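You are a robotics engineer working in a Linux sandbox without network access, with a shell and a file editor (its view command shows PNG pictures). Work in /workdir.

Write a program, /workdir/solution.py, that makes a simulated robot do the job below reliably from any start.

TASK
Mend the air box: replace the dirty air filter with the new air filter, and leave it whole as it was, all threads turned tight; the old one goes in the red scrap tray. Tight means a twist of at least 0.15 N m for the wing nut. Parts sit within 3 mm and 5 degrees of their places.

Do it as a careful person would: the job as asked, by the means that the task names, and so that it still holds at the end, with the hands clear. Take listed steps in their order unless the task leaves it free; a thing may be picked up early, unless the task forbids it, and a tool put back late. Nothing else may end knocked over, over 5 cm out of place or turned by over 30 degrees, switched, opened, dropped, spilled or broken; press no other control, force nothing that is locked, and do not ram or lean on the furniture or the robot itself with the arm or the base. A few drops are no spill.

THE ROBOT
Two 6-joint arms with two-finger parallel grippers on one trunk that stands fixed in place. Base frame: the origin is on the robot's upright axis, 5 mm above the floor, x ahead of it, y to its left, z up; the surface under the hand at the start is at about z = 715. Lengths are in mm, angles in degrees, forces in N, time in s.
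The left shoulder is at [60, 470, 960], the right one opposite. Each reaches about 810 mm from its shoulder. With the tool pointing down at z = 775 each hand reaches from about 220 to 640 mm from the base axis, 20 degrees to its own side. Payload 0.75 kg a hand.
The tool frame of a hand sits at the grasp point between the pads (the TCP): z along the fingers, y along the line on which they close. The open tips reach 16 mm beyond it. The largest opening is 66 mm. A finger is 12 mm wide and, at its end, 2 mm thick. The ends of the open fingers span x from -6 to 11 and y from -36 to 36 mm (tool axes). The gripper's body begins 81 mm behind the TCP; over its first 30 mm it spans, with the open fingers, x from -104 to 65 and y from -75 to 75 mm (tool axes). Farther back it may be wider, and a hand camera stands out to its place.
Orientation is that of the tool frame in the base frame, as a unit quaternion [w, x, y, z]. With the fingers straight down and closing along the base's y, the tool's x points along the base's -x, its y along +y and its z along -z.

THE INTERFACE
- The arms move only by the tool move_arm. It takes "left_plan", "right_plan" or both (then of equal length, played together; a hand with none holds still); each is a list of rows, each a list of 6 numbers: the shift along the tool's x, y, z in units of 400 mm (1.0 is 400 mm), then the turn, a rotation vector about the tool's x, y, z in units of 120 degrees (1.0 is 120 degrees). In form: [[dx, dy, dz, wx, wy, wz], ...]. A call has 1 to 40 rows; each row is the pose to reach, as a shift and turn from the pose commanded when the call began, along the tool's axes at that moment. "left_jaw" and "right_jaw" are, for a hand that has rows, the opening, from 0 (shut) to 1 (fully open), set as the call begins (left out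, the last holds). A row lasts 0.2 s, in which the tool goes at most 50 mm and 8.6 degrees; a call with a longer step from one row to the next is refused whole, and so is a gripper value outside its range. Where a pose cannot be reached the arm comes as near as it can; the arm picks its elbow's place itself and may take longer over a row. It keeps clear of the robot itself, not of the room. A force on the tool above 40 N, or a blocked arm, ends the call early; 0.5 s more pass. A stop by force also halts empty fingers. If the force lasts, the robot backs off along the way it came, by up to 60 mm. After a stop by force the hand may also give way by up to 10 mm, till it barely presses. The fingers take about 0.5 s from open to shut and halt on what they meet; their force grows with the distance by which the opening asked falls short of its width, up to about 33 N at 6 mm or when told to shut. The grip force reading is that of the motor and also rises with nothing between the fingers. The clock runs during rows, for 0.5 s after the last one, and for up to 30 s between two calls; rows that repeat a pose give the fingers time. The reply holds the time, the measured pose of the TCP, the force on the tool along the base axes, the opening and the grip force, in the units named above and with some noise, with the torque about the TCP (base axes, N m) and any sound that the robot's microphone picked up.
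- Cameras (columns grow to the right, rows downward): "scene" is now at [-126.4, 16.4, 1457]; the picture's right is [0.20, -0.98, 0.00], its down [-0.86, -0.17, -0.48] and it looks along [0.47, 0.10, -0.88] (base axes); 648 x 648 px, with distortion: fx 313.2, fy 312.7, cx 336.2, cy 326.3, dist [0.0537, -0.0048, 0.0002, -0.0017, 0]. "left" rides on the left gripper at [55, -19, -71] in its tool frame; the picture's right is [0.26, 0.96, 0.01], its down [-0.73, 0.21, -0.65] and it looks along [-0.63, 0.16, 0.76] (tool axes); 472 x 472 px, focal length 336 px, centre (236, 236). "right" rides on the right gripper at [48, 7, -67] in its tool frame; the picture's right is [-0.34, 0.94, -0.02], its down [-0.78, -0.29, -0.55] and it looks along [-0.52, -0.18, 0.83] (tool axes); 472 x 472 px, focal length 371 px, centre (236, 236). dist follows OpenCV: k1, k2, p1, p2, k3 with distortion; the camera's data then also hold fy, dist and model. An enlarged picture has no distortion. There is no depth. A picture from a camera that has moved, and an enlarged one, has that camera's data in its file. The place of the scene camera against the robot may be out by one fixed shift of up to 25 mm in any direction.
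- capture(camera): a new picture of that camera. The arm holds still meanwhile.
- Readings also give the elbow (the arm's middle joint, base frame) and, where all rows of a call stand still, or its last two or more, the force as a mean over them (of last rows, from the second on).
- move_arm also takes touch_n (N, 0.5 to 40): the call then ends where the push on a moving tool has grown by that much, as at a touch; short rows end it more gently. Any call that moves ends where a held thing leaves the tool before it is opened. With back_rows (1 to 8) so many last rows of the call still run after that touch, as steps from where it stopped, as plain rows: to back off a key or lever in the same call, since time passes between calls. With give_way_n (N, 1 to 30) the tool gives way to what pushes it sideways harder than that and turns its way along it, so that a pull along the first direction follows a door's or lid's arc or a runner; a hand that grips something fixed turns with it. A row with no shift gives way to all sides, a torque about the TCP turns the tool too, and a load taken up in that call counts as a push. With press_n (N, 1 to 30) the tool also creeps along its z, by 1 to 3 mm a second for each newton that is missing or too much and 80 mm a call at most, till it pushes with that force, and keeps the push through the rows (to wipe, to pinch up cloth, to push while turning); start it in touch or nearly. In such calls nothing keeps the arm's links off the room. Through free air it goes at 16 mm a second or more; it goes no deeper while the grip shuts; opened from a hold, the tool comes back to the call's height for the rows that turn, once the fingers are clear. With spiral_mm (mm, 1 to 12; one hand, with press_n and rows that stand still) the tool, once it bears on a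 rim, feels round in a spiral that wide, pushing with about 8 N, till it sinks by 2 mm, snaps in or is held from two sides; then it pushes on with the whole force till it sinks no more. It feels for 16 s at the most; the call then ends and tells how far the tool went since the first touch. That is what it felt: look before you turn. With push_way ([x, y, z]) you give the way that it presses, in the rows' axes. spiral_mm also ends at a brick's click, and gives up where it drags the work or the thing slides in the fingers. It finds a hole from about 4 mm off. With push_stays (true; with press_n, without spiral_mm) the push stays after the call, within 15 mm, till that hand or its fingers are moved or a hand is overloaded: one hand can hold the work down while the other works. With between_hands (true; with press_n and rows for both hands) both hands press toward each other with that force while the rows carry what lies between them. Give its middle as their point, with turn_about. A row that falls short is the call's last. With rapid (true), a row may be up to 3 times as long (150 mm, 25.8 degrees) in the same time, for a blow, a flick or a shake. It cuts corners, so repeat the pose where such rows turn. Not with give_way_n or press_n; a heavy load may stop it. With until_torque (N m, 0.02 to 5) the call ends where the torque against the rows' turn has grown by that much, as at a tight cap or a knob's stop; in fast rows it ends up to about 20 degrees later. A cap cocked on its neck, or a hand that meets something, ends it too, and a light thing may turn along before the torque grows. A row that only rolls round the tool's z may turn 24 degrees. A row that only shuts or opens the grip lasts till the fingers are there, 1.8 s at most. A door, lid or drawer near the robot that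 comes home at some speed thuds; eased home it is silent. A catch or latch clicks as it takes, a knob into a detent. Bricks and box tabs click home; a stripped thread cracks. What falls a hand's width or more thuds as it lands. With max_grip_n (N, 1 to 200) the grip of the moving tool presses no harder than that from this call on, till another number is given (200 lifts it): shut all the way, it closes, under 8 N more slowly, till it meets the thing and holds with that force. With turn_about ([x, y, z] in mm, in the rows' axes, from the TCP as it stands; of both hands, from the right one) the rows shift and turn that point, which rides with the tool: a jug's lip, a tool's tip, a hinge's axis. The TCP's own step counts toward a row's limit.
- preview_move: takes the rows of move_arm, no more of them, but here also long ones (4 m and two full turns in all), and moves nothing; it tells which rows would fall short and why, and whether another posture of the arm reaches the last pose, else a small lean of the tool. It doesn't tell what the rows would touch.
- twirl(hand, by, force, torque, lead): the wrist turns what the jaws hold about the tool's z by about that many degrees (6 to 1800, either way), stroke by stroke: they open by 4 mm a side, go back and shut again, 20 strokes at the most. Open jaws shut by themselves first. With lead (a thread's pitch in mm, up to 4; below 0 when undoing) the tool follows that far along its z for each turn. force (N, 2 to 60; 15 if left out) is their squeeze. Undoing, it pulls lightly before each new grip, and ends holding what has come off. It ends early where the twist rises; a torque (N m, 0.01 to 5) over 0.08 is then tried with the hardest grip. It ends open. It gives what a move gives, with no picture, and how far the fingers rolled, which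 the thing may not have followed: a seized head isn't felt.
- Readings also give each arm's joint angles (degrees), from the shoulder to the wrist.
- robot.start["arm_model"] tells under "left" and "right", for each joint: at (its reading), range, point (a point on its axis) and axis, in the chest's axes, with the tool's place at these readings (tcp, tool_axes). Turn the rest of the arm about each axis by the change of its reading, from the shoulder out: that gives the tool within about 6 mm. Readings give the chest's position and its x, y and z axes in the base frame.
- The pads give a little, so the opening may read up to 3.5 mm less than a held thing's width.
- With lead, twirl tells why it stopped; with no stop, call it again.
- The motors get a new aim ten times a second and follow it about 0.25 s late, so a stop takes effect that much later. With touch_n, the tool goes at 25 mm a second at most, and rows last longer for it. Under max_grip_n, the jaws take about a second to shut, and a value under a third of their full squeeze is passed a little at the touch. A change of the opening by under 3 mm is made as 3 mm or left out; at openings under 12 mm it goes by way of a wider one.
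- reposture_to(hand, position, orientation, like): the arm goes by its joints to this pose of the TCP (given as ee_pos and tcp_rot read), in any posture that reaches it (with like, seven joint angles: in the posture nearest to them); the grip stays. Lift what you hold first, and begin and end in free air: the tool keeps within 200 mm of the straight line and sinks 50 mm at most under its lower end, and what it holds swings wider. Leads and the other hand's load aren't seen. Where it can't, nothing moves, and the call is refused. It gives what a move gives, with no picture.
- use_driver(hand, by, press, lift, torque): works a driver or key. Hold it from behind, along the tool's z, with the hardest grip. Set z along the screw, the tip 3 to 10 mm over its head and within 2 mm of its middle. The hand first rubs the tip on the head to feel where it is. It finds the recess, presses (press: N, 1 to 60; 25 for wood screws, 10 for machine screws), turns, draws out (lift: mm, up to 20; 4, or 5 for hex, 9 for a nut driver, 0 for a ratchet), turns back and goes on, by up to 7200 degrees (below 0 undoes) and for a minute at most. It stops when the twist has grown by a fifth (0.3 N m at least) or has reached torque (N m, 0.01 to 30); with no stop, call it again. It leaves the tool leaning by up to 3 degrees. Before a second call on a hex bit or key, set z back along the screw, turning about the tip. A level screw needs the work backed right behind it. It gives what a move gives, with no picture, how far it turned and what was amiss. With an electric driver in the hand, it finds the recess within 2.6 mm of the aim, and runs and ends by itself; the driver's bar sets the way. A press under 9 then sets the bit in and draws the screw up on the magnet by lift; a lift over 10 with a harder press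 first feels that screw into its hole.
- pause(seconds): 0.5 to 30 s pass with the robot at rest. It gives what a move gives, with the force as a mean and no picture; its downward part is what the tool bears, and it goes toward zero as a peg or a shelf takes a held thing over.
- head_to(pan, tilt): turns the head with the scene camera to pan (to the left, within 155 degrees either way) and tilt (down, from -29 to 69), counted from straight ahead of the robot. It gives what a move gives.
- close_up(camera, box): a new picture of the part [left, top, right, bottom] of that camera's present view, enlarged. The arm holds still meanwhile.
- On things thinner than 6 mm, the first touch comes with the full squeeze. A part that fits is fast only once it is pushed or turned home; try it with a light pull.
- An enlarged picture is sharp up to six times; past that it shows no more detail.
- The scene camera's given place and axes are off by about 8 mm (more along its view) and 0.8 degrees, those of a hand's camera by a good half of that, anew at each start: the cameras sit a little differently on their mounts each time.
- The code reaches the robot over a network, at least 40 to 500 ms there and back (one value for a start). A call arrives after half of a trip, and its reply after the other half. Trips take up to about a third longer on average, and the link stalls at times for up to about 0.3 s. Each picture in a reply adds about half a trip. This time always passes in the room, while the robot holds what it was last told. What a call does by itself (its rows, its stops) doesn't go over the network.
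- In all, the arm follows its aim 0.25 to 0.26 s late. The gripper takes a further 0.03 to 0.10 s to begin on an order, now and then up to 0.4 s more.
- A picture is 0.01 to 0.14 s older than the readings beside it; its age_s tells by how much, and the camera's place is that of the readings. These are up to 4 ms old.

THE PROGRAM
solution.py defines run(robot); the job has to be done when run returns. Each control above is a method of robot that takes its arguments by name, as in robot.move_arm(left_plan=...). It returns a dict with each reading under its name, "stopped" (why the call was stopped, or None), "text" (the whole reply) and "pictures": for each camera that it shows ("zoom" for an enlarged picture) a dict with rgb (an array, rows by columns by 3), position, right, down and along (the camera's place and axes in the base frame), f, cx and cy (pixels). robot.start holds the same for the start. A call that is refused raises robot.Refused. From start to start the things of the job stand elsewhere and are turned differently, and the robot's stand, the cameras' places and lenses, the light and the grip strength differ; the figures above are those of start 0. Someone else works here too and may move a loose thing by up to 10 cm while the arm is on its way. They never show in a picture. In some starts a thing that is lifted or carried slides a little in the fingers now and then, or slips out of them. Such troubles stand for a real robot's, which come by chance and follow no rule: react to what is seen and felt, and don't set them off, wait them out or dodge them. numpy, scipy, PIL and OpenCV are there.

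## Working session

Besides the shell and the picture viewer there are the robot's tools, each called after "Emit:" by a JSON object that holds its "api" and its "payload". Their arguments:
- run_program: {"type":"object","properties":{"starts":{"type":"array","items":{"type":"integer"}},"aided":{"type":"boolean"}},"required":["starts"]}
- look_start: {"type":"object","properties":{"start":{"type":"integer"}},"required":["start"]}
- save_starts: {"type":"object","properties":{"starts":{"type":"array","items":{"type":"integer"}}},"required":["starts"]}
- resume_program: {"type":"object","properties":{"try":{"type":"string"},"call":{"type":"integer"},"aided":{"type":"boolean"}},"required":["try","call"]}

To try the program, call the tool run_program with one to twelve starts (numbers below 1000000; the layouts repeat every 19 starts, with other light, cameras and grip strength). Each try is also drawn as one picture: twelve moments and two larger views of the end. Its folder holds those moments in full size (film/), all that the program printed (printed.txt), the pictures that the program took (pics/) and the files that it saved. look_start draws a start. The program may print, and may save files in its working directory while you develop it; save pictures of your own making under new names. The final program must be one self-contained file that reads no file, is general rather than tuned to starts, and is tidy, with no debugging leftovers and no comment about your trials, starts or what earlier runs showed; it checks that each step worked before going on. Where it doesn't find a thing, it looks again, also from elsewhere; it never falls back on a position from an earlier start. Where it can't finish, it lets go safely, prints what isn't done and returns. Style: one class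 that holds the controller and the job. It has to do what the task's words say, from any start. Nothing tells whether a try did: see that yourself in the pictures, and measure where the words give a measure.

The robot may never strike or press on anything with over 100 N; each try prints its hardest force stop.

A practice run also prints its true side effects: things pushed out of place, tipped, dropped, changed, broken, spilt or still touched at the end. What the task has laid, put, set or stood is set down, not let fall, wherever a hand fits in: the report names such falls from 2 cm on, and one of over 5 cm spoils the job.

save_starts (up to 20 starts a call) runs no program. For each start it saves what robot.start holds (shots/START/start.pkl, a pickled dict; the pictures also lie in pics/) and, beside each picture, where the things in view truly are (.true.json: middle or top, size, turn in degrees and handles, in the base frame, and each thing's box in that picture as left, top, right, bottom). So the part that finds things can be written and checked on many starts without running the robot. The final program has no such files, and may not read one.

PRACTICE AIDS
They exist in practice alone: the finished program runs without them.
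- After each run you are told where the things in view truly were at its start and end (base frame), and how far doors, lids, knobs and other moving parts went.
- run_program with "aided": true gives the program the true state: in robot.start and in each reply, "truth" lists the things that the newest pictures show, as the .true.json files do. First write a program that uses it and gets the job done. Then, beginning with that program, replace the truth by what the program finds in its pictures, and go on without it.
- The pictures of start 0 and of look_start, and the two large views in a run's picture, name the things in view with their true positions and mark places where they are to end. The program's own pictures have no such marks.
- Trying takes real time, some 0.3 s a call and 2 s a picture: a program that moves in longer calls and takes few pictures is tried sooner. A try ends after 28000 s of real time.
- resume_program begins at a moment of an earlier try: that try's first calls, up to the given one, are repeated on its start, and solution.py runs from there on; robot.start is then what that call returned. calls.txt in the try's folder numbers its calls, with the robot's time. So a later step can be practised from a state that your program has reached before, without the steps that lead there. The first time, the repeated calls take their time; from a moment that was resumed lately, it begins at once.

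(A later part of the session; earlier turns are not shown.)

View /tmp/a.png

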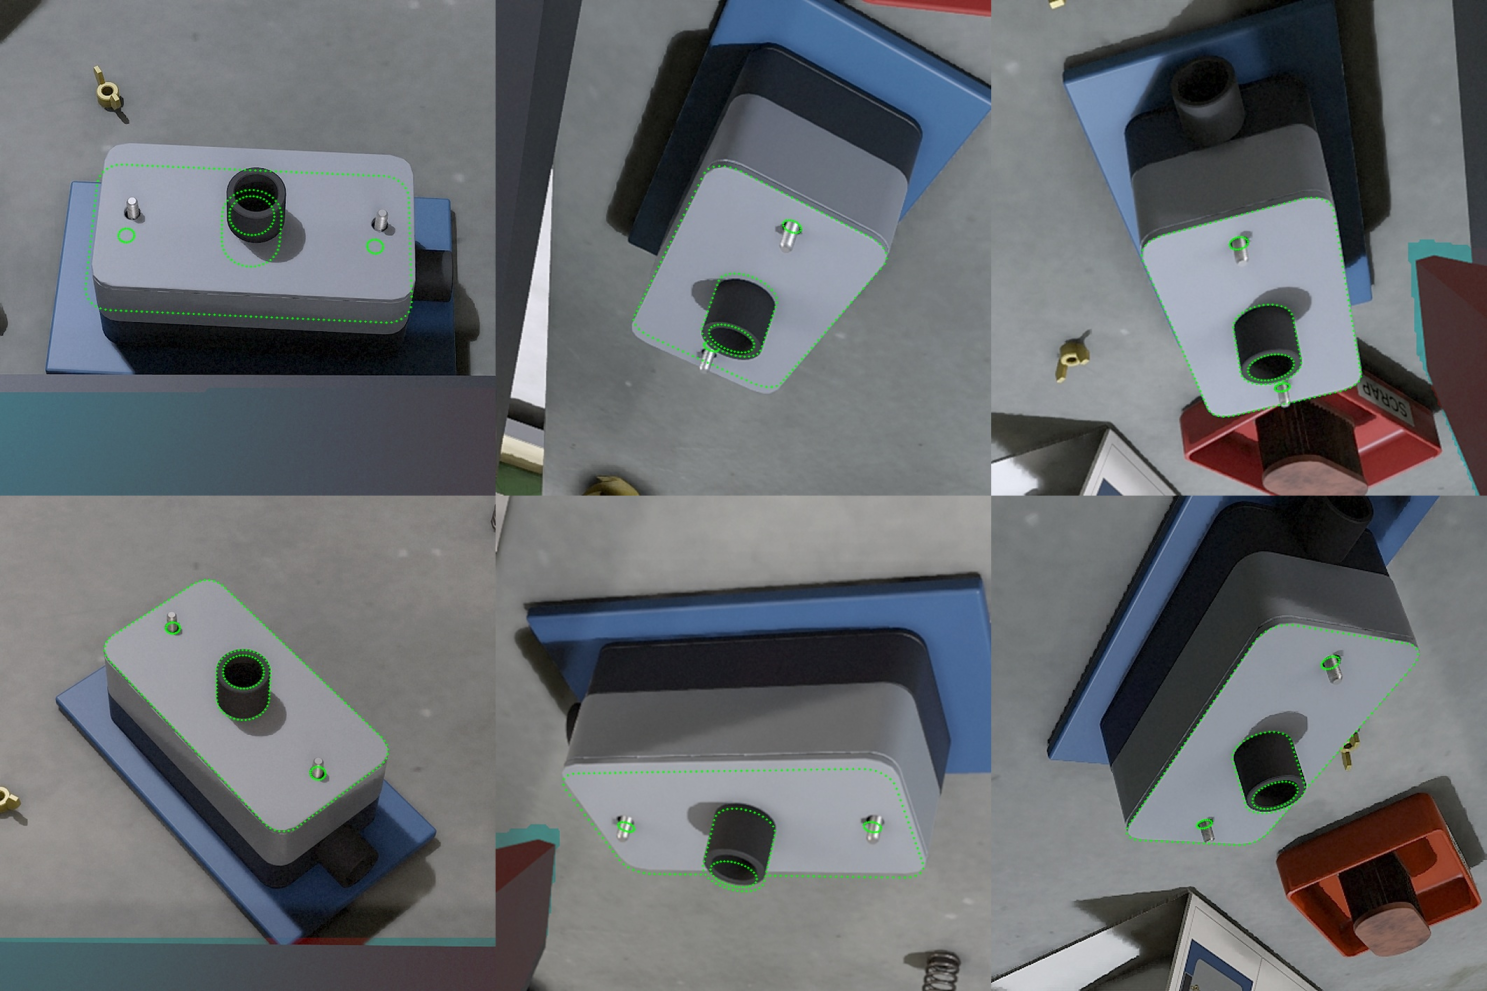

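```bash
cd /workdir && cat src/a_vision.py
```

```text
"""Replace the air filter of an air box with two soft arms.

Things are known by their shape: a model is a list of convex parts whose outlines are matched to
edges in the pictures. Poses are 4x4 matrices in the base frame, in mm; angles are in degrees.
"""
import itertools
from contextlib import suppress
from types import SimpleNamespace

import cv2
import numpy as np
from numpy.linalg import inv, norm
from scipy.linalg import block_diag
from scipy.spatial.transform import Rotation


# ---------------------------------------------------------------- geometry

def shift(x=0.0, y=0.0, z=0.0):
    pose = np.eye(4)
    pose[:3, 3] = x, y, z
    return pose


def turn(x=0.0, y=0.0, z=0.0):
    """The turn by a rotation vector."""
    pose = np.eye(4)
    pose[:3, :3] = cv2.Rodrigues(np.radians([x, y, z]))[0]
    return pose


def frame(position, axes):
    pose = shift(*position)
    pose[:3, :3] = Rotation.from_matrix(np.asarray(axes)[:3, :3]).as_matrix()
    return pose


def apply(pose, points):
    return np.asarray(points, float) @ pose[:3, :3].T + pose[:3, 3]


def turn_of(pose):
    return Rotation.from_matrix(pose[:3, :3]).as_rotvec(degrees=True)


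def yaw_of(pose):
    return np.degrees(np.arctan2(pose[1, 0], pose[0, 0]))


def tilt_of(pose):
    return np.degrees(np.arccos(np.clip(pose[2, 2], -1, 1)))


def level(pose):
    return shift(*pose[:3, 3]) @ turn(z=yaw_of(pose))


def nudged(pose, change, pivot=None):
    """The pose shifted by change[:3] and turned by change[3:] about a pivot, all in base axes."""
    pivot = pose[:3, 3] if pivot is None else pivot
    return shift(*(pivot + change[:3])) @ turn(*change[3:]) @ shift(*-pivot) @ pose


def blend(first, second, part):
    return nudged(first, part * np.r_[second[:3, 3] - first[:3, 3], turn_of(second @ inv(first))])


def apart(first, second):
    """The level distance between two poses."""
    return norm(first[:2, 3] - second[:2, 3])


def slide_between(first, second):
    """The level shift and the turn about the upright from one pose to another."""
    return np.r_[(second - first)[:2, 3], 0, 0, 0, yaw_of(second @ inv(first))]


def wrap(angle, period=360):
    return (angle + period / 2) % period - period / 2


# ---------------------------------------------------------------- shapes

LIGHT, DARK, BLUE, YELLOW, RED, CONTRAST = range(6)


def prism(half_length, half_width, radius, bottom, top, x=0.0):
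    """Corner points of an upright prism over a rounded rectangle."""
    angles = np.radians((np.arange(4)[:, None] * 90 + np.linspace(0.01, 89.99, 7)).ravel())
    rays = np.c_[np.cos(angles), np.sin(angles)]
    ring = np.sign(rays) * [half_length - radius, half_width - radius] + radius * rays + [x, 0]
    return np.array([[*point, z] for z in (bottom, top) for point in ring])


def wing(side):
    profile = ((5.9, 1.0), (11.1, 3.1), (15.4, 10.8), (14.5, 16.9), (9.2, 16.9), (5.3, 8.1))
    return np.array([[side * x, y, z] for x, z in profile for y in (-1.4, 1.4)])


def stud(length):
    """So much of a stud's end, in the frame of its tight nut."""
    return [(np.vstack([prism(3, 3, 3, 11 - length, 10), prism(2, 2, 2, 11, 11)]), CONTRAST, 8),
            (prism(3.5, 3.5, 3.5, 9 - length, 10.5 - length), None, 8)]


def fingers(opening):
    """Both fingers in the tool frame: their ends have outlines, the rest only hides."""
    def piece(side, *cuts):
        return np.array([[x, side * (opening / 2 + y), z] for z, xs, ys in cuts for x in xs for y in ys])

    tip, neck = (16, (0.3, 10), (0, 1.5)), (-8, (-7.6, 15.3), (1.9, 11.3))
    collar, root = (-7, (-9, 17), (0, 13)), (-60, (-30, 20), (0, 55))
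    return [part for side in (1, -1)
            for part in ((piece(side, tip, neck), DARK, 0), (piece(side, collar, root), None, 1))]


def placed(model, pose, cue=True):
    """The model moved to a pose; without cue it only hides what lies behind it."""
    return [(apply(pose, points), look if cue else None, layer) for points, look, layer in model]


def corners(model, pose=np.eye(4)):
    return apply(pose, np.vstack([part[0] for part in model]))


def resting(model, attitude):
    """The model turned to an attitude, with its middle over the origin and its lowest point level with it."""
    middle = apply(attitude, [0, 0, corners(model)[:, 2].max() / 2])
    return shift(*-middle[:2], -corners(model, attitude)[:, 2].min()) @ attitude


# A part is (corner points, how it stands out from what is behind it, layer).
# It hides the outlines of the other parts up to its own layer.
BASE = [(prism(109.8, 59.1, 1, 1.3, 10.3), BLUE, 0), (prism(82.2, 43, 12.3, 10.3, 40), DARK, 1),
        (prism(78.6, 39.4, 9, 40, 40), DARK, 2)]
FILTER = [(prism(45.8, 23.5, 23.5, 0, 5), RED, 3), (prism(43, 21, 21, 5, 50), None, 3),
          (prism(45.8, 23.5, 23.5, 50.2, 55.2), RED, 4)]
COVER = [(prism(82, 43, 12.5, 0, 40), None, 5), (prism(82, 42.8, 12.5, 40, 40), CONTRAST, 6),
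         (prism(14.9, 14.9, 14.9, 40, 66), DARK, 10), (prism(11.3, 11.3, 11.3, 66, 66), DARK, 11)]
HOLES = [(prism(4.1, 4.1, 4.1, 40, 40, x), DARK, 7) for x in (-64, 64)]
NUT = [(prism(6.8, 6.8, 6.8, 0.2, 8.4), YELLOW, 9), (wing(1), YELLOW, 9), (wing(-1), YELLOW, 9)]
LUMP = [(prism(7, 7, 7, 1, 11), YELLOW, 0)]  # a nut that lies any way up
TRAY = [(np.vstack([prism(76, 56, 10, 0, 0), prism(79.3, 59.3, 10, 33, 35)]), RED, 0)]
DECK = [(prism(86, 600, 1, 835, 835, 86), None, 0)]  # the robot's own, in the base frame
PALM = [(points, None, 0) for points in (prism(23, 76, 5, -108, -78), prism(34, 34, 34, -260, -85),
                                         prism(42, 25, 10, -140, -85, -64), prism(23, 22, 10, -82, -58, 43))]


# ---------------------------------------------------------------- vision

def picture(data, camera, whole=None):
    """A picture with one plane for each way in which a part can stand out; whole is what it enlarges."""
    colours = cv2.split(cv2.GaussianBlur(np.float32(data["rgb"]), (0, 0), 1.0))
    red, green, blue = colours
    total = red + green + blue + 30
    light = np.log(total)
    glare = np.clip(3.3 * cv2.morphologyEx(light, cv2.MORPH_TOPHAT, np.ones((21, 21))) - 0.33, 0, 1)
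    glare *= np.clip((np.minimum(red, green) - 140) / 50, 0, 1)
    planes = [light, -light, 3 * (blue - red) / total, 2 * (red + green - 2 * blue) / total + 0.6 * glare,
              3 * (red - green) / total]
    axes = np.transpose([data["right"], data["down"], data["along"]])
    pic = SimpleNamespace(camera=camera, colours=colours, planes=planes, clear=np.ones_like(light), focal=data["f"],
                          centre=np.array([data["cx"], data["cy"]]) - 0.5, pose=frame(data["position"], axes), fix=np.eye(4))
    pic.whole = whole or pic
    scale = pic.focal / pic.whole.focal
    pic.clear = cv2.warpAffine(pic.whole.clear, np.c_[scale * np.eye(2), pic.centre - scale * pic.whole.centre],
                               light.shape[::-1], borderMode=cv2.BORDER_REPLICATE)
    return pic


def moved(pic, change):
    """A copy of the picture with its camera's pose corrected."""
    return SimpleNamespace(**{**vars(pic), "pose": change @ pic.pose, "fix": change @ pic.fix, "clear": pic.clear.copy()})


def project(pic, points):
    seen = apply(inv(pic.pose), points)
    return seen[..., :2] / np.maximum(seen[..., 2:], 1.0) * pic.focal + pic.centre


def sample(plane, pixels):
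    """Values of a plane at pixels of any shape; zero outside of the picture."""
    flat = np.float32(pixels).reshape(-1, 2)
    rows = np.resize(flat, (len(flat) // 1024 + 1, 1024, 2))
    return cv2.remap(plane, rows, None, cv2.INTER_LINEAR).ravel()[:len(flat)].reshape(pixels.shape[:-1])


def silhouette(pic, points):
    pixels = np.int32(np.clip(project(pic, points), -20000, 20000))
    return cv2.fillConvexPoly(np.zeros(pic.clear.shape, np.uint8), cv2.convexHull(pixels), 1) > 0


def hide(pic, model, pose):
    """Leave out of all matching what lies behind this model."""
    for points, _, _ in placed(model, pose):
        pic.clear[silhouette(pic, points)] = 0


def outline(model, eye, spacing):
    """Points on the visible outlines of a model, the outlines' directions there, and their cues."""
    facing = Rotation.align_vectors([[0, 0, 1]], [-eye / norm(eye)])[0].as_matrix()

    def flatten(points):
        rays = (points - eye) @ facing.T
        return np.float32(rays[:, :2] / np.maximum(rays[:, 2:], 1.0) * norm(eye))

    rings = [points[cv2.convexHull(flatten(points), returnPoints=False).ravel()] for points, _, _ in model]
    flats = [flatten(ring) for ring in rings]
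    found = []
    for ring, flat, (_, cue, layer) in zip(rings, flats, model):
        if cue is None:
            continue
        lengths = norm(np.roll(flat, -1, 0) - flat, axis=1)
        ends = np.cumsum(lengths)
        number = int((ends[-1] + 40) / spacing)
        marks = (np.arange(number) + 0.5) / number * ends[-1]
        side = np.searchsorted(ends, marks)
        ways = (np.roll(ring, -1, 0) - ring)[side]
        points = ring[side] + ways * (1 - (ends[side] - marks) / lengths[side])[:, None]
        covers = [other for other, part in zip(flats, model) if other is not flat and part[2] >= layer]
        keep = np.array([all(cv2.pointPolygonTest(other, spot.tolist(), True) < -0.7 for other in covers)
                         for spot in flatten(points)])
        found.append((points[keep], (ways / norm(ways, axis=1)[:, None])[keep], np.full(keep.sum(), cue)))
    return [np.concatenate(column) for column in zip(*found)]


def traced(pic, model, pose, spacing=3):
    """The outline at a pose: its points, their pixels, the outward normals there and the cues."""
    points, ways, cues = outline(model, apply(inv(pose), pic.pose[:3, 3]), spacing)
    pixels = project(pic, apply(pose, points))
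    along = project(pic, apply(pose, points + 0.1 * ways)) - pixels
    normals = along[:, ::-1] * [1, -1] / (norm(along, axis=1)[:, None] + 1e-9)
    return points, pixels, normals, cues


def steps(pic, cues, inside, outside):
    """How much more the inside pixels show each cue than the outside ones; cues go by the first axis."""
    result = np.zeros(inside.shape[:-1], np.float32)
    for cue in np.unique(cues):
        rises = [sample(pic.planes[plane], inside[cues == cue]) - sample(pic.planes[plane], outside[cues == cue])
                 for plane in ((LIGHT, RED) if cue == CONTRAST else (cue,))]
        result[cues == cue] = norm(rises, axis=0) if cue == CONTRAST else rises[0]
    return result


def in_view(pic, model, pose):
    """The part of the traced outline that nothing hides."""
    points, pixels, normals, cues = traced(pic, model, pose)
    seen = sample(pic.clear, pixels - 4 * normals) * sample(pic.clear, pixels + 4 * normals) > 0.99
    return points[seen], pixels[seen], normals[seen], cues[seen]


def nearest_edges(pic, model, pose, reach):
    """For each outline point in view: the best edge within reach, with its normal and weight."""
    points, pixels, normals, cues = in_view(pic, model, pose)
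    if not len(points):
        return points, pixels, normals, cues
    offsets = np.arange(-reach - 1, reach + 2)
    across = normals[:, None, None]
    spots = pixels[:, None, None] + across * offsets[:, None, None] + across[..., ::-1] * [[-1, 1], [0, 0], [1, -1]]
    slope = norm([(sample(plane, spots - across) - sample(plane, spots + across)).mean(2) for plane in pic.colours],
                 axis=0)
    inside, outside = spots[:, 1:-1] - 3 * across, spots[:, 1:-1] + 3 * across
    middle = slope[:, 1:-1]
    strength = np.tanh(steps(pic, cues, inside, outside).mean(2) / 0.2) * np.clip((middle - 2) / 6, 0, 1)
    strength *= (middle >= slope[:, :-2]) & (middle > slope[:, 2:])
    strength *= (sample(pic.clear, inside) * sample(pic.clear, outside)).min(2) > 0.99
    best = (strength * middle ** 0.2 * np.exp(-0.5 * (offsets[1:-1] / reach) ** 2)).argmax(1)
    rows = np.arange(len(best))
    before, peak, after = (slope[rows, best + k] for k in range(3))
    offset = offsets[best + 1] + np.clip(0.5 * (before - after) / np.minimum(before - 2 * peak + after, -1e-6), -1, 1)
    return points, pixels + normals * offset[:, None], normals, np.clip(2.5 * strength[rows, best] - 0.25, 0, 1)


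def fit(pics, model, guess, doubt, reaches=(8, 5, 3, 3)):
    """Refine a pose in one or more pictures; doubt is the guess's error in x, y, z and about them.

    Returns the pose and the share of the outline in view that lies on an edge.
    """
    change, prior = np.zeros(6), np.diag(np.array(doubt, float) ** -2)
    for reach in reaches:
        found = [nearest_edges(pic, model, nudged(guess, change), reach) for pic in pics]
        weights = np.concatenate([each[3] for each in found])
        if len(weights) < 6:
            return guess, 0.0

        def misses(trial):
            pose = nudged(guess, trial)
            return np.concatenate([((project(pic, apply(pose, points)) - edges) * normals).sum(1)
                                   for pic, (points, edges, normals, _) in zip(pics, found)])

        for round_ in range(4):
            miss = misses(change)
            slopes = np.array([misses(change + 1e-3 * unit) - miss for unit in np.eye(6)]) / 1e-3
            spread = max(reach / (2 + round_), 1.0)
            trust = weights / (1 + (miss / spread) ** 2) ** 2 / spread ** 2
            change -= np.linalg.solve(slopes * trust @ slopes.T + prior, slopes @ (trust * miss) + prior @ change)
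    expected = max(len(weights) + 2, sum(len(traced(pic, model, guess)[0]) for pic in pics) / 4)
    return nudged(guess, change), ((abs(misses(change)) < 1.8) * weights).sum() / expected


def merits(pic, model, guess, shifts, step):
    """For each shift of a guess: how much of its outline shows its cues, and how much of it counts."""
    points, _, normals, cues = traced(pic, model, guess, 4 + 1.5 * step)
    points = apply(guess, points)
    pixels = project(pic, points[:, None] + shifts)
    gap = np.maximum(0.8 * step * pic.focal / norm(points - pic.pose[:3, 3], axis=1), 1.5)
    inside, outside = (pixels + sign * (normals * gap[:, None])[:, None] for sign in (-1, 1))
    seen = sample(pic.clear, inside) * sample(pic.clear, outside) > 0.99
    merit = np.tanh(steps(pic, cues, inside, outside) / 0.4) * np.where(cues == CONTRAST, 0.5, 1)[:, None]
    return (merit * seen).sum(0), seen.sum(0) + 0.2 * len(points) + 1


def search(pics, model, guesses, span, step, keep=4):
    """The most likely few poses among the guesses shifted level by up to span."""
    line = np.arange(-(span // step), span // step + 1) * step
    shifts = np.array([[x, y, 0.0] for x in line for y in line])
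    ranked = []
    for guess in guesses:
        scores = np.divide(*np.sum([merits(pic, model, guess, shifts, step) for pic in pics], axis=0))
        ranked += [(scores[k], shift(*shifts[k]) @ guess) for k in np.argsort(-scores)[:12 * keep]]
    chosen = []
    for _, pose in sorted(ranked, key=lambda entry: -entry[0]):
        if all(norm((pose - other)[:3, 3]) > 2.5 * step or norm(turn_of(pose @ inv(other))) > 25 for other in chosen):
            chosen.append(pose)
            if len(chosen) == keep:
                break
    return chosen


def match(pics, model, guesses, span, step, doubt, keep=4):
    """The best fitting pose near the guesses, and its quality.

    The first guess wins unless it is clearly beaten by a pose that shows about as much of the model.
    """
    scale = pics[0].focal / norm(guesses[0][:3, 3] - pics[0].pose[:3, 3])
    reaches = [reach for reach in (20, 12) if reach < 3 * step * scale] + [8, 5, 3, 3]
    fits = [fit(pics, model, guesses[0], doubt)]
    fits += [fit(pics, model, start, doubt, reaches) for start in search(pics, model, guesses, span, step, keep)]
    shown = np.array([1 + sum(len(in_view(pic, model, pose)[0]) for pic in pics) for pose, _ in fits])
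    scores = [quality for _, quality in fits] * np.clip(1.15 * shown / shown[0], 0.7, 1)
    scores[0] += 0.06
    return fits[scores.argmax()]


def turned(pose, most, step):
    """The pose itself and its turns about the upright, by up to most either way."""
    return [nudged(pose, np.r_[0, 0, 0, 0, 0, yaw]) for yaw in sorted(np.arange(-most, most + 1, step), key=abs)]


# ---------------------------------------------------------------- arm kinematics

DOWN = turn(y=180)
JOINTS = [0, 1, 3, 4, 5, 6]  # the third of the seven readings is no joint
TOOL_LENGTH = 199.7          # from the wrist to the TCP
EASY_REACH = 590             # from the shoulder to the wrist
LEANING_REACH = 712          # from the shoulder to the TCP of a leaning tool
ROLL_LIMIT = 170
STOP_LAG = np.array([0, -1.2, -0.2, 0, 0, 0])  # the aim that a stopped arm keeps against its weight


def forward(arm, angles):
    """The tool's pose at these joint angles, and its Jacobian."""
    chain, axes, pivots = arm.chest, [], []
    for joint, angle in zip(JOINTS, angles):
        axis, pivot = np.array(arm.model["axis"][joint]), np.array(arm.model["point"][joint])
        axes.append(chain[:3, :3] @ axis)
        pivots.append(apply(chain, pivot))
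        chain = chain @ shift(*pivot) @ turn(*(axis / norm(axis) * (angle - arm.model["at"][joint]))) @ shift(*-pivot)
    pose = chain @ arm.tip
    return pose, np.radians(np.c_[np.cross(axes, pose[:3, 3] - pivots), TOOL_LENGTH * np.array(axes)].T)


def backward(arm, pose, angles):
    """The joint angles for a pose, next to the given ones."""
    for _ in range(30):
        reached, jacobian = forward(arm, angles)
        miss = np.r_[(pose - reached)[:3, 3], TOOL_LENGTH * np.radians(turn_of(pose @ inv(reached)))]
        if norm(miss) < 0.01:
            break
        change = np.linalg.solve(jacobian.T @ jacobian + 1e-3 * np.eye(6), jacobian.T @ miss)
        angles = angles + change * min(1, 10 / abs(change).max())
    return angles


def lag(arm, angles, ways):
    """Where weight and friction leave each joint against its aim, after moving down (-1) or up (1)."""
    upper, fore = np.sin(np.radians([angles[1] + 11.3, angles[1] + angles[2]])) - [0, 1]
    falling = arm.bias[0] + [-0.13, -1.59 - 1.67 * upper - 0.72 * fore, -0.8, -0.15, -0.24, -0.17]
    rising = arm.bias[1] + [0.13, 0.07 - 0.41 * upper - 0.12 * fore, 0.03, 0.16, 0.28, 0.13]
    return (falling + rising + ways * (rising - falling)) / 2


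def lean_of(pose):
    """The smallest turn that takes the upright to the pose's z."""
    axis = np.cross([0, 0, 1], pose[:3, 2])
    return axis / (norm(axis) + 1e-12) * tilt_of(pose)


def stance(arm, pose):
    """A tool pose as the wrist's place from the shoulder, its bearing, the lean and the roll against the bearing."""
    wrist = apply(pose, [0, 0, -TOOL_LENGTH]) - arm.shoulder
    bearing, lean = np.degrees(np.arctan2(wrist[1], wrist[0])), lean_of(pose @ DOWN)
    return wrist, bearing, lean, wrap(yaw_of(turn(*-lean) @ pose @ DOWN) - bearing)


def full_reach(wrists):
    """How far from the shoulder the wrist gets in these directions; downward, the shoulder's range limits it."""
    dips = np.degrees(np.arctan2(-wrists[..., 2], norm(wrists[..., :2], axis=-1)))
    return 606 * np.cos(np.radians(np.maximum(8.7, 12 + dips)))


def within_reach(arm, pose, pivot=None):
    """The pose, leaned toward the shoulder about a pivot as far as the arm needs."""
    for _ in range(180):
        wrist = stance(arm, pose)[0]
        if norm(wrist) <= full_reach(wrist):
            return pose
        pose = nudged(pose, np.r_[0, 0, 0, wrist[1], -wrist[0], 0] * 0.25 / norm(wrist[:2]), pivot)
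    raise InterruptedError(f"the {arm.name} arm cannot reach that far")


def path(arm, start, goal, pace):
    """Poses on which the wrist goes straight and rolls the way that avoids its limit."""
    (wrist, bearing, lean, roll), (wrist_end, bearing_end, lean_end, roll_end) = stance(arm, start), stance(arm, goal)
    swing = wrap(bearing_end - bearing) + np.clip(roll_end, -ROLL_LIMIT - 3, ROLL_LIMIT + 3) - roll
    count = int(max(norm((goal - start)[:3, 3]) / pace, abs(swing) / 7, norm(lean_end - lean) / 3)) + 1
    return [shift(*(arm.shoulder + wrist + part * (wrist_end - wrist))) @ turn(*(lean + part * (lean_end - lean)))
            @ turn(z=bearing + roll + part * swing) @ DOWN @ shift(z=TOOL_LENGTH)
            for part in np.arange(1, count + 1) / count]


# ---------------------------------------------------------------- the table from above

CELL = 5
GRID = np.dstack(np.meshgrid(np.arange(0, 850, CELL), np.arange(-750, 750, CELL)))


def cells(points):
    return (np.asarray(points)[..., :2] - GRID[0, 0]) / CELL


def footprint(points):
    patch = np.zeros(GRID.shape[:2], np.uint8)
    return cv2.fillConvexPoly(patch, cv2.convexHull(np.int32(cells(points).round())), 1) > 0


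def grown(chart, margin):
    size = 2 * round(margin / CELL) + 1
    return cv2.dilate(np.float32(chart), cv2.getStructuringElement(cv2.MORPH_ELLIPSE, (size, size)))
```

```bash
cd /workdir && sed -n 1,420p src/b_job.py
```

```text
# ---------------------------------------------------------------- the job

FAIR_FIT, GOOD_FIT = 0.45, 0.55
FLAT = [0.01] * 3     # the doubt about a known height and tilt
IMPOSSIBLE = 1e5      # cost of a pose that the arm cannot take
DETOUR = 300          # cost of putting a thing down on its way
PAD_CENTRE = 4.5      # the pads lie this far along the tool's x from the roll axis
WING_SPAN = 30
THREAD = 6            # turns, and mm, from a nut's first bite to its seat
TIGHT = 0.46          # N m as read; covers all friction on top of the twist asked for
ROUGH_TABLE = 720     # the height at which the search begins
DECK_EDGE, DECK_TOP = 185, 835  # the robot's own deck
WING_GRASP = shift(z=20.5) @ turn(z=90) @ DOWN
PROBES = [(0, 0)] * 3 + [(radius * np.cos(angle), radius * np.sin(angle))
                         for radius, count in ((1.6, 6), (3.2, 10)) for angle in np.arange(count) * 2 * np.pi / count]
HAND = np.array([[x, y, z] for z, xs, ys in ((16, (5,), (-30, 30)), (-20, (-12, 18), (-45, 45)), (-55, (70,), (-25, 25)),
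                                             (-81, (-104, -50, 0, 65), (-75, -25, 25, 75))) for x in xs for y in ys])


def thing(name, model, room, seat=None, **traits):
    """What is known of a thing.

    room: half sizes of the table that it takes up, with the fingers. seat: its pose in the box.
    catch: how far over the seat it stops if it misses. lean: how far the tool may lean there.
    widths: the fingers' opening on it along each of its axes.
    grips, side_grips: the pads' poses on it when it stands and when it has toppled. rests, leanings: how
    it may lie on a level top, and on other things. where: "box", "tray", "table", "hand", "astray" if it
    came to lie elsewhere, or None if it has to be sought. spot: the table room set aside for it.
    failed: the grasps that did not work on it where it lies.
    """
    return SimpleNamespace(name=name, model=model, room=prism(*room, 10, 0, 0), seat=seat, pose=None, spot=None,
                           failed=[], middle=shift(z=corners(model)[:, 2].max() / 2), **traits)


class AirBoxRepair:
    def __init__(self, robot):
        self.robot = robot
        self.state = dict(robot.start)
        self.arms = [self.new_arm(name) for name in ("left", "right")]
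        self.held = self.hold = None  # the thing in the hand and its pose in the tool frame
        self.link = np.eye(4)         # from where the hand reckons the held thing to be to where it is seen
        self.views = []               # of the resting cameras, their poses corrected by the box
        self.overview = self.table = self.tall = None
        self.drawn = np.zeros(6)      # how far the hands have slid and turned the box
        self.box = thing("air box", BASE, (115, 65), where="table")
        self.tray = thing("scrap tray", TRAY, (85, 65), where="table")
        self.cover = thing(
            "cover", COVER + HOLES, (90, 51), shift(z=40), where="box", catch=14, lean=8, widths=(30, 30, 0),
            grips=[shift(z=60)], side_grips=[], rests=[turn()],
            leanings=[turn(x, y) for x in (0, -18, 18, -36, 36) for y in (0, -18, 18)])
        self.old, self.new = self.filters = [thing(
            name, FILTER, (55, 42), shift(z=14), where=where, catch=6, lean=22, widths=(0, 47, 55),
            grips=[shift(z=48) @ turn(y=lean) for lean in (0, -7, 7, -14, 14)],
            side_grips=[shift(z=27.6) @ turn(x=side) @ shift(z=24) @ turn(y=lean)
                        for side in (90, -90) for lean in (0, -14, 14)],
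            rests=[turn(x) for x in (0, 90, -90)],
            leanings=[turn(y=y) @ turn(x) for x in (0, -25, 25, -60, 60, -90, 90) for y in (0, -25, 25)])
            for name, where in (("dirty filter", "box"), ("new filter", "table"))]
        self.nuts = [thing(
            name, NUT, (32, 22), shift(x, 0, 80 + THREAD), where="box", catch=5, lean=8, widths=(WING_SPAN, 13.5, 0),
            grips=[shift(z=4) @ turn(x, y) @ shift(z=14.5) for x, y in ((0, 0), (0, -16), (0, 16), (-15, 0), (15, 0))],
            side_grips=[shift(z=10) @ turn(x=side * angle) @ turn(z=90) @ shift(z=12.5)
                        for side in (1, -1) for angle in range(60, 131, 10)],
            rests=[turn(x) for x in (0, 90, -90, 122, -122)],
            leanings=[turn(x) @ turn(z=roll) for x in (90, -90) for roll in (16, -16)])
            for name, x in (("first wing nut", 64), ("second wing nut", -64))]
        self.parts = [*self.filters, self.cover, *self.nuts]
        self.things = [self.box, self.tray, *self.parts]

    # ------------------------------------------------------------ moving an arm

    def new_arm(self, name):
        """skew: the tool's true turn against its readings. mount: the camera's shift against its data.

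        view: the camera's picture from the arm's rest. out: whether the arm has left its rest.
        """
        model = self.state["arm_model"][name]
        chest = shift(*self.state["chest position"])
        shoulder = apply(chest, model["point"][1])
        return SimpleNamespace(name=name, model=model, chest=chest, shoulder=shoulder,
                               tip=frame(model["tcp"], np.transpose(model["tool_axes"])),
                               view=None, command=None, bias=np.zeros((2, 6)), skew=np.eye(4), mount=np.eye(4), out=False)

    def call(self, control, **arguments):
        reply = getattr(self.robot, control)(**arguments)
        self.state.update(reply)
        return reply

    def reading(self, key):
        return self.state[f"{self.arm.name}_{key}"]

    def read_pose(self):
        return frame(self.reading("ee_pos"), Rotation.from_quat(np.roll(self.reading("tcp_rot"), -1)).as_matrix())

    def joints(self):
        return backward(self.arm, self.read_pose(), np.array(self.reading("joint angles"))[JOINTS])

    def tool(self):
        """Where the tool truly is."""
        return frame(self.reading("ee_pos"), self.arm.skew @ self.read_pose())

    def as_read(self, pose):
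        return frame(pose[:3, 3], self.arm.skew.T @ pose)

    def reachable(self, pose, pivot=None):
        pose = within_reach(self.arm, self.as_read(pose), pivot)
        return frame(pose[:3, 3], self.arm.skew @ pose)

    def play(self, rows, **options):
        """Run rows given in mm and degrees, and notice if the held thing gets lost."""
        arm = self.arm
        options[f"{arm.name}_plan"] = (np.array(rows) / [400, 400, 400, 120, 120, 120]).tolist()
        stopped = self.call("move_arm", **options)["stopped"]
        arm.command = arm.command @ shift(*rows[-1][:3]) @ turn(*rows[-1][3:])
        if stopped:
            arm.command = forward(arm, self.joints() + STOP_LAG)[0]
        if self.held and (self.reading("opening") < 2 or "left the tool" in (stopped or "")):
            lost, self.held = self.held, None
            lost.pose, lost.where = self.tool() @ self.hold, None
            raise InterruptedError(f"the {lost.name} slipped out of the fingers")
        return stopped

    def command(self, poses):
        """Send the arm's aim through these poses."""
        aims = [self.arm.command]
        for pose in poses:
            step = inv(aims[-1]) @ pose
            count = int(max(norm(step[:3, 3]) / 48, norm(turn_of(step)) / 8)) + 1
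            aims += [blend(aims[-1], pose, part) for part in np.arange(1, count + 1) / count]
        for first in range(1, len(aims), 22):
            rows = inv(self.arm.command) @ np.array(aims[first:first + 22])
            stopped = self.play([np.r_[row[:3, 3], turn_of(row)] for row in rows])
            if stopped:
                raise InterruptedError(f"the arm was stopped: {stopped}")

    def move(self, goal, pace=30, learn=False):
        """Move the tool, aiming each joint ahead by its lag. In free air it can learn from the miss."""
        arm, course = self.arm, [self.joints()]
        for pose in path(arm, self.read_pose(), within_reach(arm, self.as_read(goal)), pace):
            course.append(backward(arm, pose, course[-1]))
        slack = [0.02, 0.025, 0.04, 0.06, 0.06, 0.1]
        ways = np.sign(course[-1] - course[0]) * (abs(course[-1] - course[0]) > slack)
        last, aims = course[0], []
        for angles in course[1:]:
            moving = abs(angles - last) > slack
            ways, last = np.where(moving, np.sign(angles - last), ways), np.where(moving, angles, last)
            if not aims:
                aims.append(course[0] + lag(arm, angles, ways))
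            aims.append(angles + lag(arm, angles, ways))
        self.command([forward(arm, angles)[0] for angles in aims + aims[-1:]])
        if learn and not self.strained():
            arm.bias += np.clip(course[-1] - self.joints(), -0.6, 0.6) * np.where([ways < 0, ways > 0], 0.45, 0.2)

    def strained(self):
        """Whether the tool meets more force than the joints' friction explains."""
        force = self.reading("wrist_force")
        return force[2] > 20 or norm(force) > 30

    def settle(self, goal, tolerance=1.0, pace=10):
        goal = self.reachable(goal)
        for _ in range(8):
            miss = inv(goal) @ self.tool()
            if max(norm(miss[:3, 3] * [1, 1, 0.6]), norm(turn_of(miss))) < tolerance:
                return
            self.move(goal, pace, learn=True)
            if self.strained():
                return

    def lower(self, goal, press=0):
        """Sink in short stages till press beyond the goal or a touch; returns the height left.

        Friction alone can hold the tool back or read as some newtons, but hardly both at once.
        """
        height = (self.tool() - goal)[2, 3]
        for aim in [*np.linspace(height, -press, int(abs(height + press) / 5) + 2)[1:], -press - 3, -press - 6]:
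            if aim < -press and height < 3:
                break
            self.move(shift(z=aim) @ goal, 2.5)
            height, force = (self.tool() - goal)[2, 3], self.reading("wrist_force")[2]
            if force > (7.5 if height - aim > 3 else 14) or height - aim > 14:
                break
        return height

    def travel(self, goal, pace=30):
        """Go up, across and down, no higher than it takes to clear what lies on the way."""
        start, goal = self.tool(), self.reachable(goal)
        points = np.vstack([HAND[:2], corners(self.held.model, self.hold)]) if self.held else HAND[:2]
        poses, chart = [start] + path(self.arm, start, goal, 25), grown(self.heights(), 15)
        hang = max(pose[2, 3] - apply(pose, points)[:, 2].min() for pose in poses)
        height = chart[footprint(np.vstack([apply(pose, points) for pose in poses]))].max()
        height += hang + (38 if self.held else 20)
        for pose in poses:
            body = apply(pose, HAND)
            height = max(height, pose[2, 3] + (sample(chart, cells(body)) + 10 - body[:, 2]).max())
        if start[2, 3] < height - 4:
            self.move(shift(z=height - start[2, 3]) @ start, pace / 3)
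        self.move(shift(z=max(height - goal[2, 3], 0)) @ goal, pace)

    def ease(self):
        """Aim where the tool is, so that the arm pushes no way."""
        angles = self.joints()
        self.command([forward(self.arm, angles + lag(self.arm, angles, 0))[0]])

    def spin(self, angle, pace=23, **options):
        """Roll the wrist alone; positive is anticlockwise from above."""
        count = int(np.ceil(abs(angle) / pace)) or 1
        stopped = self.play([[0, 0, 0, 0, 0, -angle * k / count] for k in range(1, count + 1)], **options)
        if stopped:
            self.ease()
        return stopped

    def jaws(self, opening):
        self.play([[0.0] * 6], **{f"{self.arm.name}_jaw": opening / 66})

    def roll(self, pose):
        return stance(self.arm, self.as_read(pose))[3]

    def porch(self):
        """A high pose between the arm's rest and the work."""
        way = self.box.pose[:2, 3] - self.arm.shoulder[:2]
        return shift(*(self.arm.shoulder + [*(380 * way / norm(way)), 70])) @ DOWN

    def rest(self):
        """A pose aside of the work, from which the hand's camera sees the box past the fingertips."""
        shoulder = self.arm.shoulder
        wrist = shoulder + [190, 30 * np.sign(shoulder[1]), 290]
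        way = (self.box.pose[:3, 3] if self.overview else [400, 0, ROUGH_TABLE]) - wrist
        heading, slant = np.degrees(np.arctan2([way[1], norm(way[:2])], [way[0], -way[2]]))
        return shift(*wrist) @ turn(z=heading) @ turn(y=12 - slant) @ DOWN @ shift(z=TOOL_LENGTH)

    def stow(self):
        """Take the arm to its rest, out of the scene camera's view and of the other arm's way."""
        arm = self.arm
        if arm.out:
            self.travel(self.porch(), 40)
        if arm.out or not arm.view:
            rest = self.rest()
            self.call("reposture_to", hand=arm.name, position=rest[:3, 3].tolist(),
                      orientation=np.roll(Rotation.from_matrix(rest[:3, :3]).as_quat(), 1).tolist())
            arm.command, arm.out = rest, False
            self.play([[0.0] * 6] * 4, **({} if self.held else {f"{arm.name}_jaw": 1}))
            arm.view = self.hand_picture()

    def use(self, arm):
        if arm is not self.arm:
            self.stow()
            self.arm = arm
        if not arm.out:
            arm.out, self.views = True, [view for view in self.views if view.camera != arm.name]
            self.move(self.porch(), 40)

    # ------------------------------------------------------------ looking

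    def overlook(self):
        """The scene camera's whole view, free of distortion."""
        size = len(self.robot.start["pictures"]["scene"]["rgb"])
        return picture(self.call("close_up", camera="scene", box=[0, 0, size, size])["pictures"]["zoom"], "scene")

    def close_up(self, view, pose, span):
        """A new, enlarged picture around a pose, from a camera that has not moved since this view."""
        whole, size = moved(view.whole, view.fix), len(view.whole.clear)
        half = np.clip(span * whole.focal / norm((pose - whole.pose)[:3, 3]), size / 12, size / 2)
        middle = np.clip(project(whole, pose[:3, 3]), half, size - half)
        reply = self.call("close_up", camera=view.camera, box=[int(edge) for edge in (*(middle - half), *(middle + half))])
        return moved(picture(reply["pictures"]["zoom"], view.camera, view.whole), view.fix)

    def hand_picture(self, mask=True):
        name = self.arm.name
        pic = picture(self.call("capture", camera=name)["pictures"][name], name)
        pic.pose = self.tool() @ self.arm.mount @ inv(self.read_pose()) @ pic.pose
        if mask:
            hide(pic, fingers(self.reading("opening")), self.tool())
        return pic

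    def registered(self, view, known):
        """A resting camera's view with its pose corrected by the box; the scene camera tells where the box stands."""
        better = view
        for span, step in ((140, 5), (20, 2)):
            pic = self.screen(self.close_up(better, self.box.pose @ shift(z=35), 120 + span), self.box, self.box.pose)
            doubt = [8, 8, 2, 0.5, 0.5, 6] if view.camera in known else [8, 8, 8, step, step, 6]
            seen, quality = match([pic], self.model_of(self.box), turned(self.box.pose, 6, 3), span, step, doubt, 8)
            if quality < FAIR_FIT:
                return view
            ray = (seen - pic.pose)[:3, 3]
            if view.camera == "scene":
                self.note(self.box, level(shift(*ray * (self.box.pose - seen)[2, 3] / ray[2]) @ seen))
            aim = Rotation.align_vectors((self.box.pose - pic.pose)[:3, 3], ray)[0].as_rotvec(degrees=True)
            better = moved(better, nudged(np.eye(4), np.r_[0, 0, 0, aim], pic.pose[:3, 3]))
        self.views.append(moved(view.whole, self.box.pose @ inv(seen) @ pic.fix))
        return self.views[-1]

    def step_back(self):
        """Rest the arms, so that all three cameras see the box."""
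        self.stow()
        known, self.views = [view.camera for view in self.views], []
        self.overview = self.registered(self.overview, known)
        for arm in self.arms:
            arm.view = self.registered(arm.view, known)
        if not self.views:
            self.lose(self.box)

    @staticmethod
    def lose(item):
        item.where = None
        raise InterruptedError(f"the {item.name} is not where it was")

    def model_of(self, item):
        """A thing as it looks now: the box with what is on it, and a filter that is no redder than the tray."""
        if item.model is FILTER and self.table is not None and apart(item.pose, self.tray.pose) < 130:
            return [(points, None if cue is None else CONTRAST, layer) for points, cue, layer in FILTER]
        if item is not self.box:
            return item.model
        shut = self.cover.where in ("box", None)
        model = BASE + placed(self.cover.model, self.cover.seat, cue=self.cover.where) * shut
        if any(part.where == "box" for part in self.filters) and not shut:
            model += placed(FILTER, self.new.seat, cue=False)  # it has too much play to go by
        for nut in self.nuts:
            model += placed(NUT[:1] if nut.where == "box" else stud(8 if shut else 29), nut.seat @ shift(z=-THREAD))
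        return model

    def screen(self, pic, item, pose):
        """Leave out of a picture the things that stand between the camera and a thing at this pose."""
        place, line = footprint([pose[:3, 3]]), footprint([pose[:3, 3], pic.pose[:3, 3]])
        for other in self.things:
            if other is not item and other.where in ("table", "tray", "astray"):
                hollow = other is self.tray or other is self.box and self.cover.where != "box"
                model = BASE if other is self.box and hollow else self.model_of(other)
                for points, _, _ in placed(model, other.pose):
                    top, patch = points[points[:, 2] > points[:, 2].max() - 1], footprint(points)
                    if top[0, 2] > pose[2, 3] + 12 and (patch & line).any():
                        mouth = silhouette(pic, 0.9 * top + 0.1 * top.mean(0)) & (hollow and (patch & place).any())
                        pic.clear[silhouette(pic, points) & ~mouth] = 0
        return pic

    def note(self, item, pose):
        """Keep a thing's pose; what is on the box goes with the box."""
        item.pose = pose
        for part in self.parts:
            if item is self.box and part.where == "box":
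                twist = yaw_of(inv(pose) @ part.pose) if part.model is NUT and part.pose is not None else 0
                part.pose = pose @ part.seat @ turn(z=twist)

    def sight(self, item, span=8, spin=6, tilt=2.0, pic=None):
        """Find a thing near its known pose with the hand's camera.

        The things stand level, so a small tilt in the picture is the hand's own.
        """
        pic = pic or self.hand_picture()
        step = min(1.5 + span / 12, 2.5 if item.model is NUT else 6)
        rises = (0, -18, 18) if item is self.box and span > 40 else (0,)
        guesses = [shift(z=rise) @ pose for rise in rises for pose in turned(item.pose, spin, 15 if item.model is NUT else 6)]
        pose, quality = match([pic], self.model_of(item), guesses, span, step, [6, 6, 3 + span / 8, tilt, tilt, 6])
        if quality < GOOD_FIT:
            return False
        if tilt >= 1 and tilt_of(pose) < (10 if item is self.box else 3.5):
            change = np.r_[0, 0, 0, -lean_of(pose)]
            pose, pic.pose = (nudged(seen, change, self.tool()[:3, 3]) for seen in (pose, pic.pose))
            self.arm.skew = nudged(self.arm.skew, change)
        self.note(item, pose)
        return True

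    def expect(self, item, span=8, spin=6, tilt=2.0):
        """Sight a thing, further afield if it has been moved."""
        pic = self.hand_picture()
        for other in self.parts:
            if other is not item and other.model is item.model and other.where:
                length, width, height = corners(other.model).max(0)
                hide(pic, [(prism(length + 8, width + 8, 5, 0, height), None, 0)], other.pose)
        if not (self.sight(item, span, spin, tilt, pic) or self.sight(item, 120, 90, tilt, pic)):
            self.lose(item)
        return pic

    def sight_hold(self):
        """See how the held thing sits in the fingers; tells whether it could be made out."""
        pics = [moved(self.hand_picture(), inv(self.tool()))]
        self.held.pose = self.tool() @ self.hold
        model = self.model_of(self.held)
        hold, quality = match(pics, model, turned(self.hold, 20, 5), 4, 1.5, [3, 1, 3, 0.3, 2, 4])
        if quality < 0.7:
            slides = [shift(z=sink) @ turn(y=tip) @ turn(z=twist) @ self.hold
                      for sink in range(-4, 17, 4) for tip in range(-24, 25, 8) for twist in (-10, 0, 10)]
            hold, quality = match(pics, model, [hold] + slides, 8, 2, [4, 1, 4, 0.5, 5, 5])
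        if quality >= GOOD_FIT:
            self.hold = hold
        return quality >= GOOD_FIT

    def watch(self, view, guess):
        """Where a resting camera sees the held part against the box, or None."""
        item, tool, hand = self.held, guess @ inv(self.hold), fingers(self.reading("opening"))
        pic = self.close_up(view, *((guess, 80) if item.model is NUT else (self.box.pose @ shift(z=50), 145)))
        hide(pic, PALM, tool)
        around = self.screen(moved(pic, np.eye(4)), self.box, self.box.pose)
        hide(around, placed(item.model, self.hold) + hand, tool)
        box, quality = fit([around], self.model_of(self.box), self.box.pose, [4, 4, *FLAT, 3])
        if quality < FAIR_FIT:
            return None
        self.box.where = "table"
        if item.model is NUT:
            return self.watch_nut(pic, guess, box, placed(hand, inv(self.hold)))
        hide(pic, hand, tool)
        if item.model is FILTER:
            self.screen(pic, item, guess)
        seen, quality = match([pic], item.model, [guess], 12, 2, [4, 4, 0.01, 2, 2, 3])
        return self.box.pose @ inv(box) @ seen if quality > GOOD_FIT else None

    def watch_nut(self, pic, guess, box, hand):
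        """Find the held nut by the fingertips round it, then by itself, and place it against its very stud."""
        both = NUT + [(points, cue, layer + 10) for points, cue, layer in hand]
        rough = match([pic], both, [guess], 12, 2, [4, 4, *FLAT, 1])[0]
        hide(pic, min(hand[:2], hand[2:], key=lambda finger: norm(corners(finger, rough) - pic.pose[:3, 3])), rough)
        seen, quality = fit([pic], NUT, rough, [1.5, 1.5, *FLAT, 2])
        if quality < GOOD_FIT:
            return None
        hide(pic, both, seen)
        foot = box @ self.held.seat @ shift(z=-THREAD)
        found, quality = fit([pic], stud(8), foot, [0.5, 0.5, *FLAT, 0.01], (5, 3, 3))
        return self.box.pose @ inv(box) @ (foot @ inv(found) if quality > GOOD_FIT else np.eye(4)) @ seen
```

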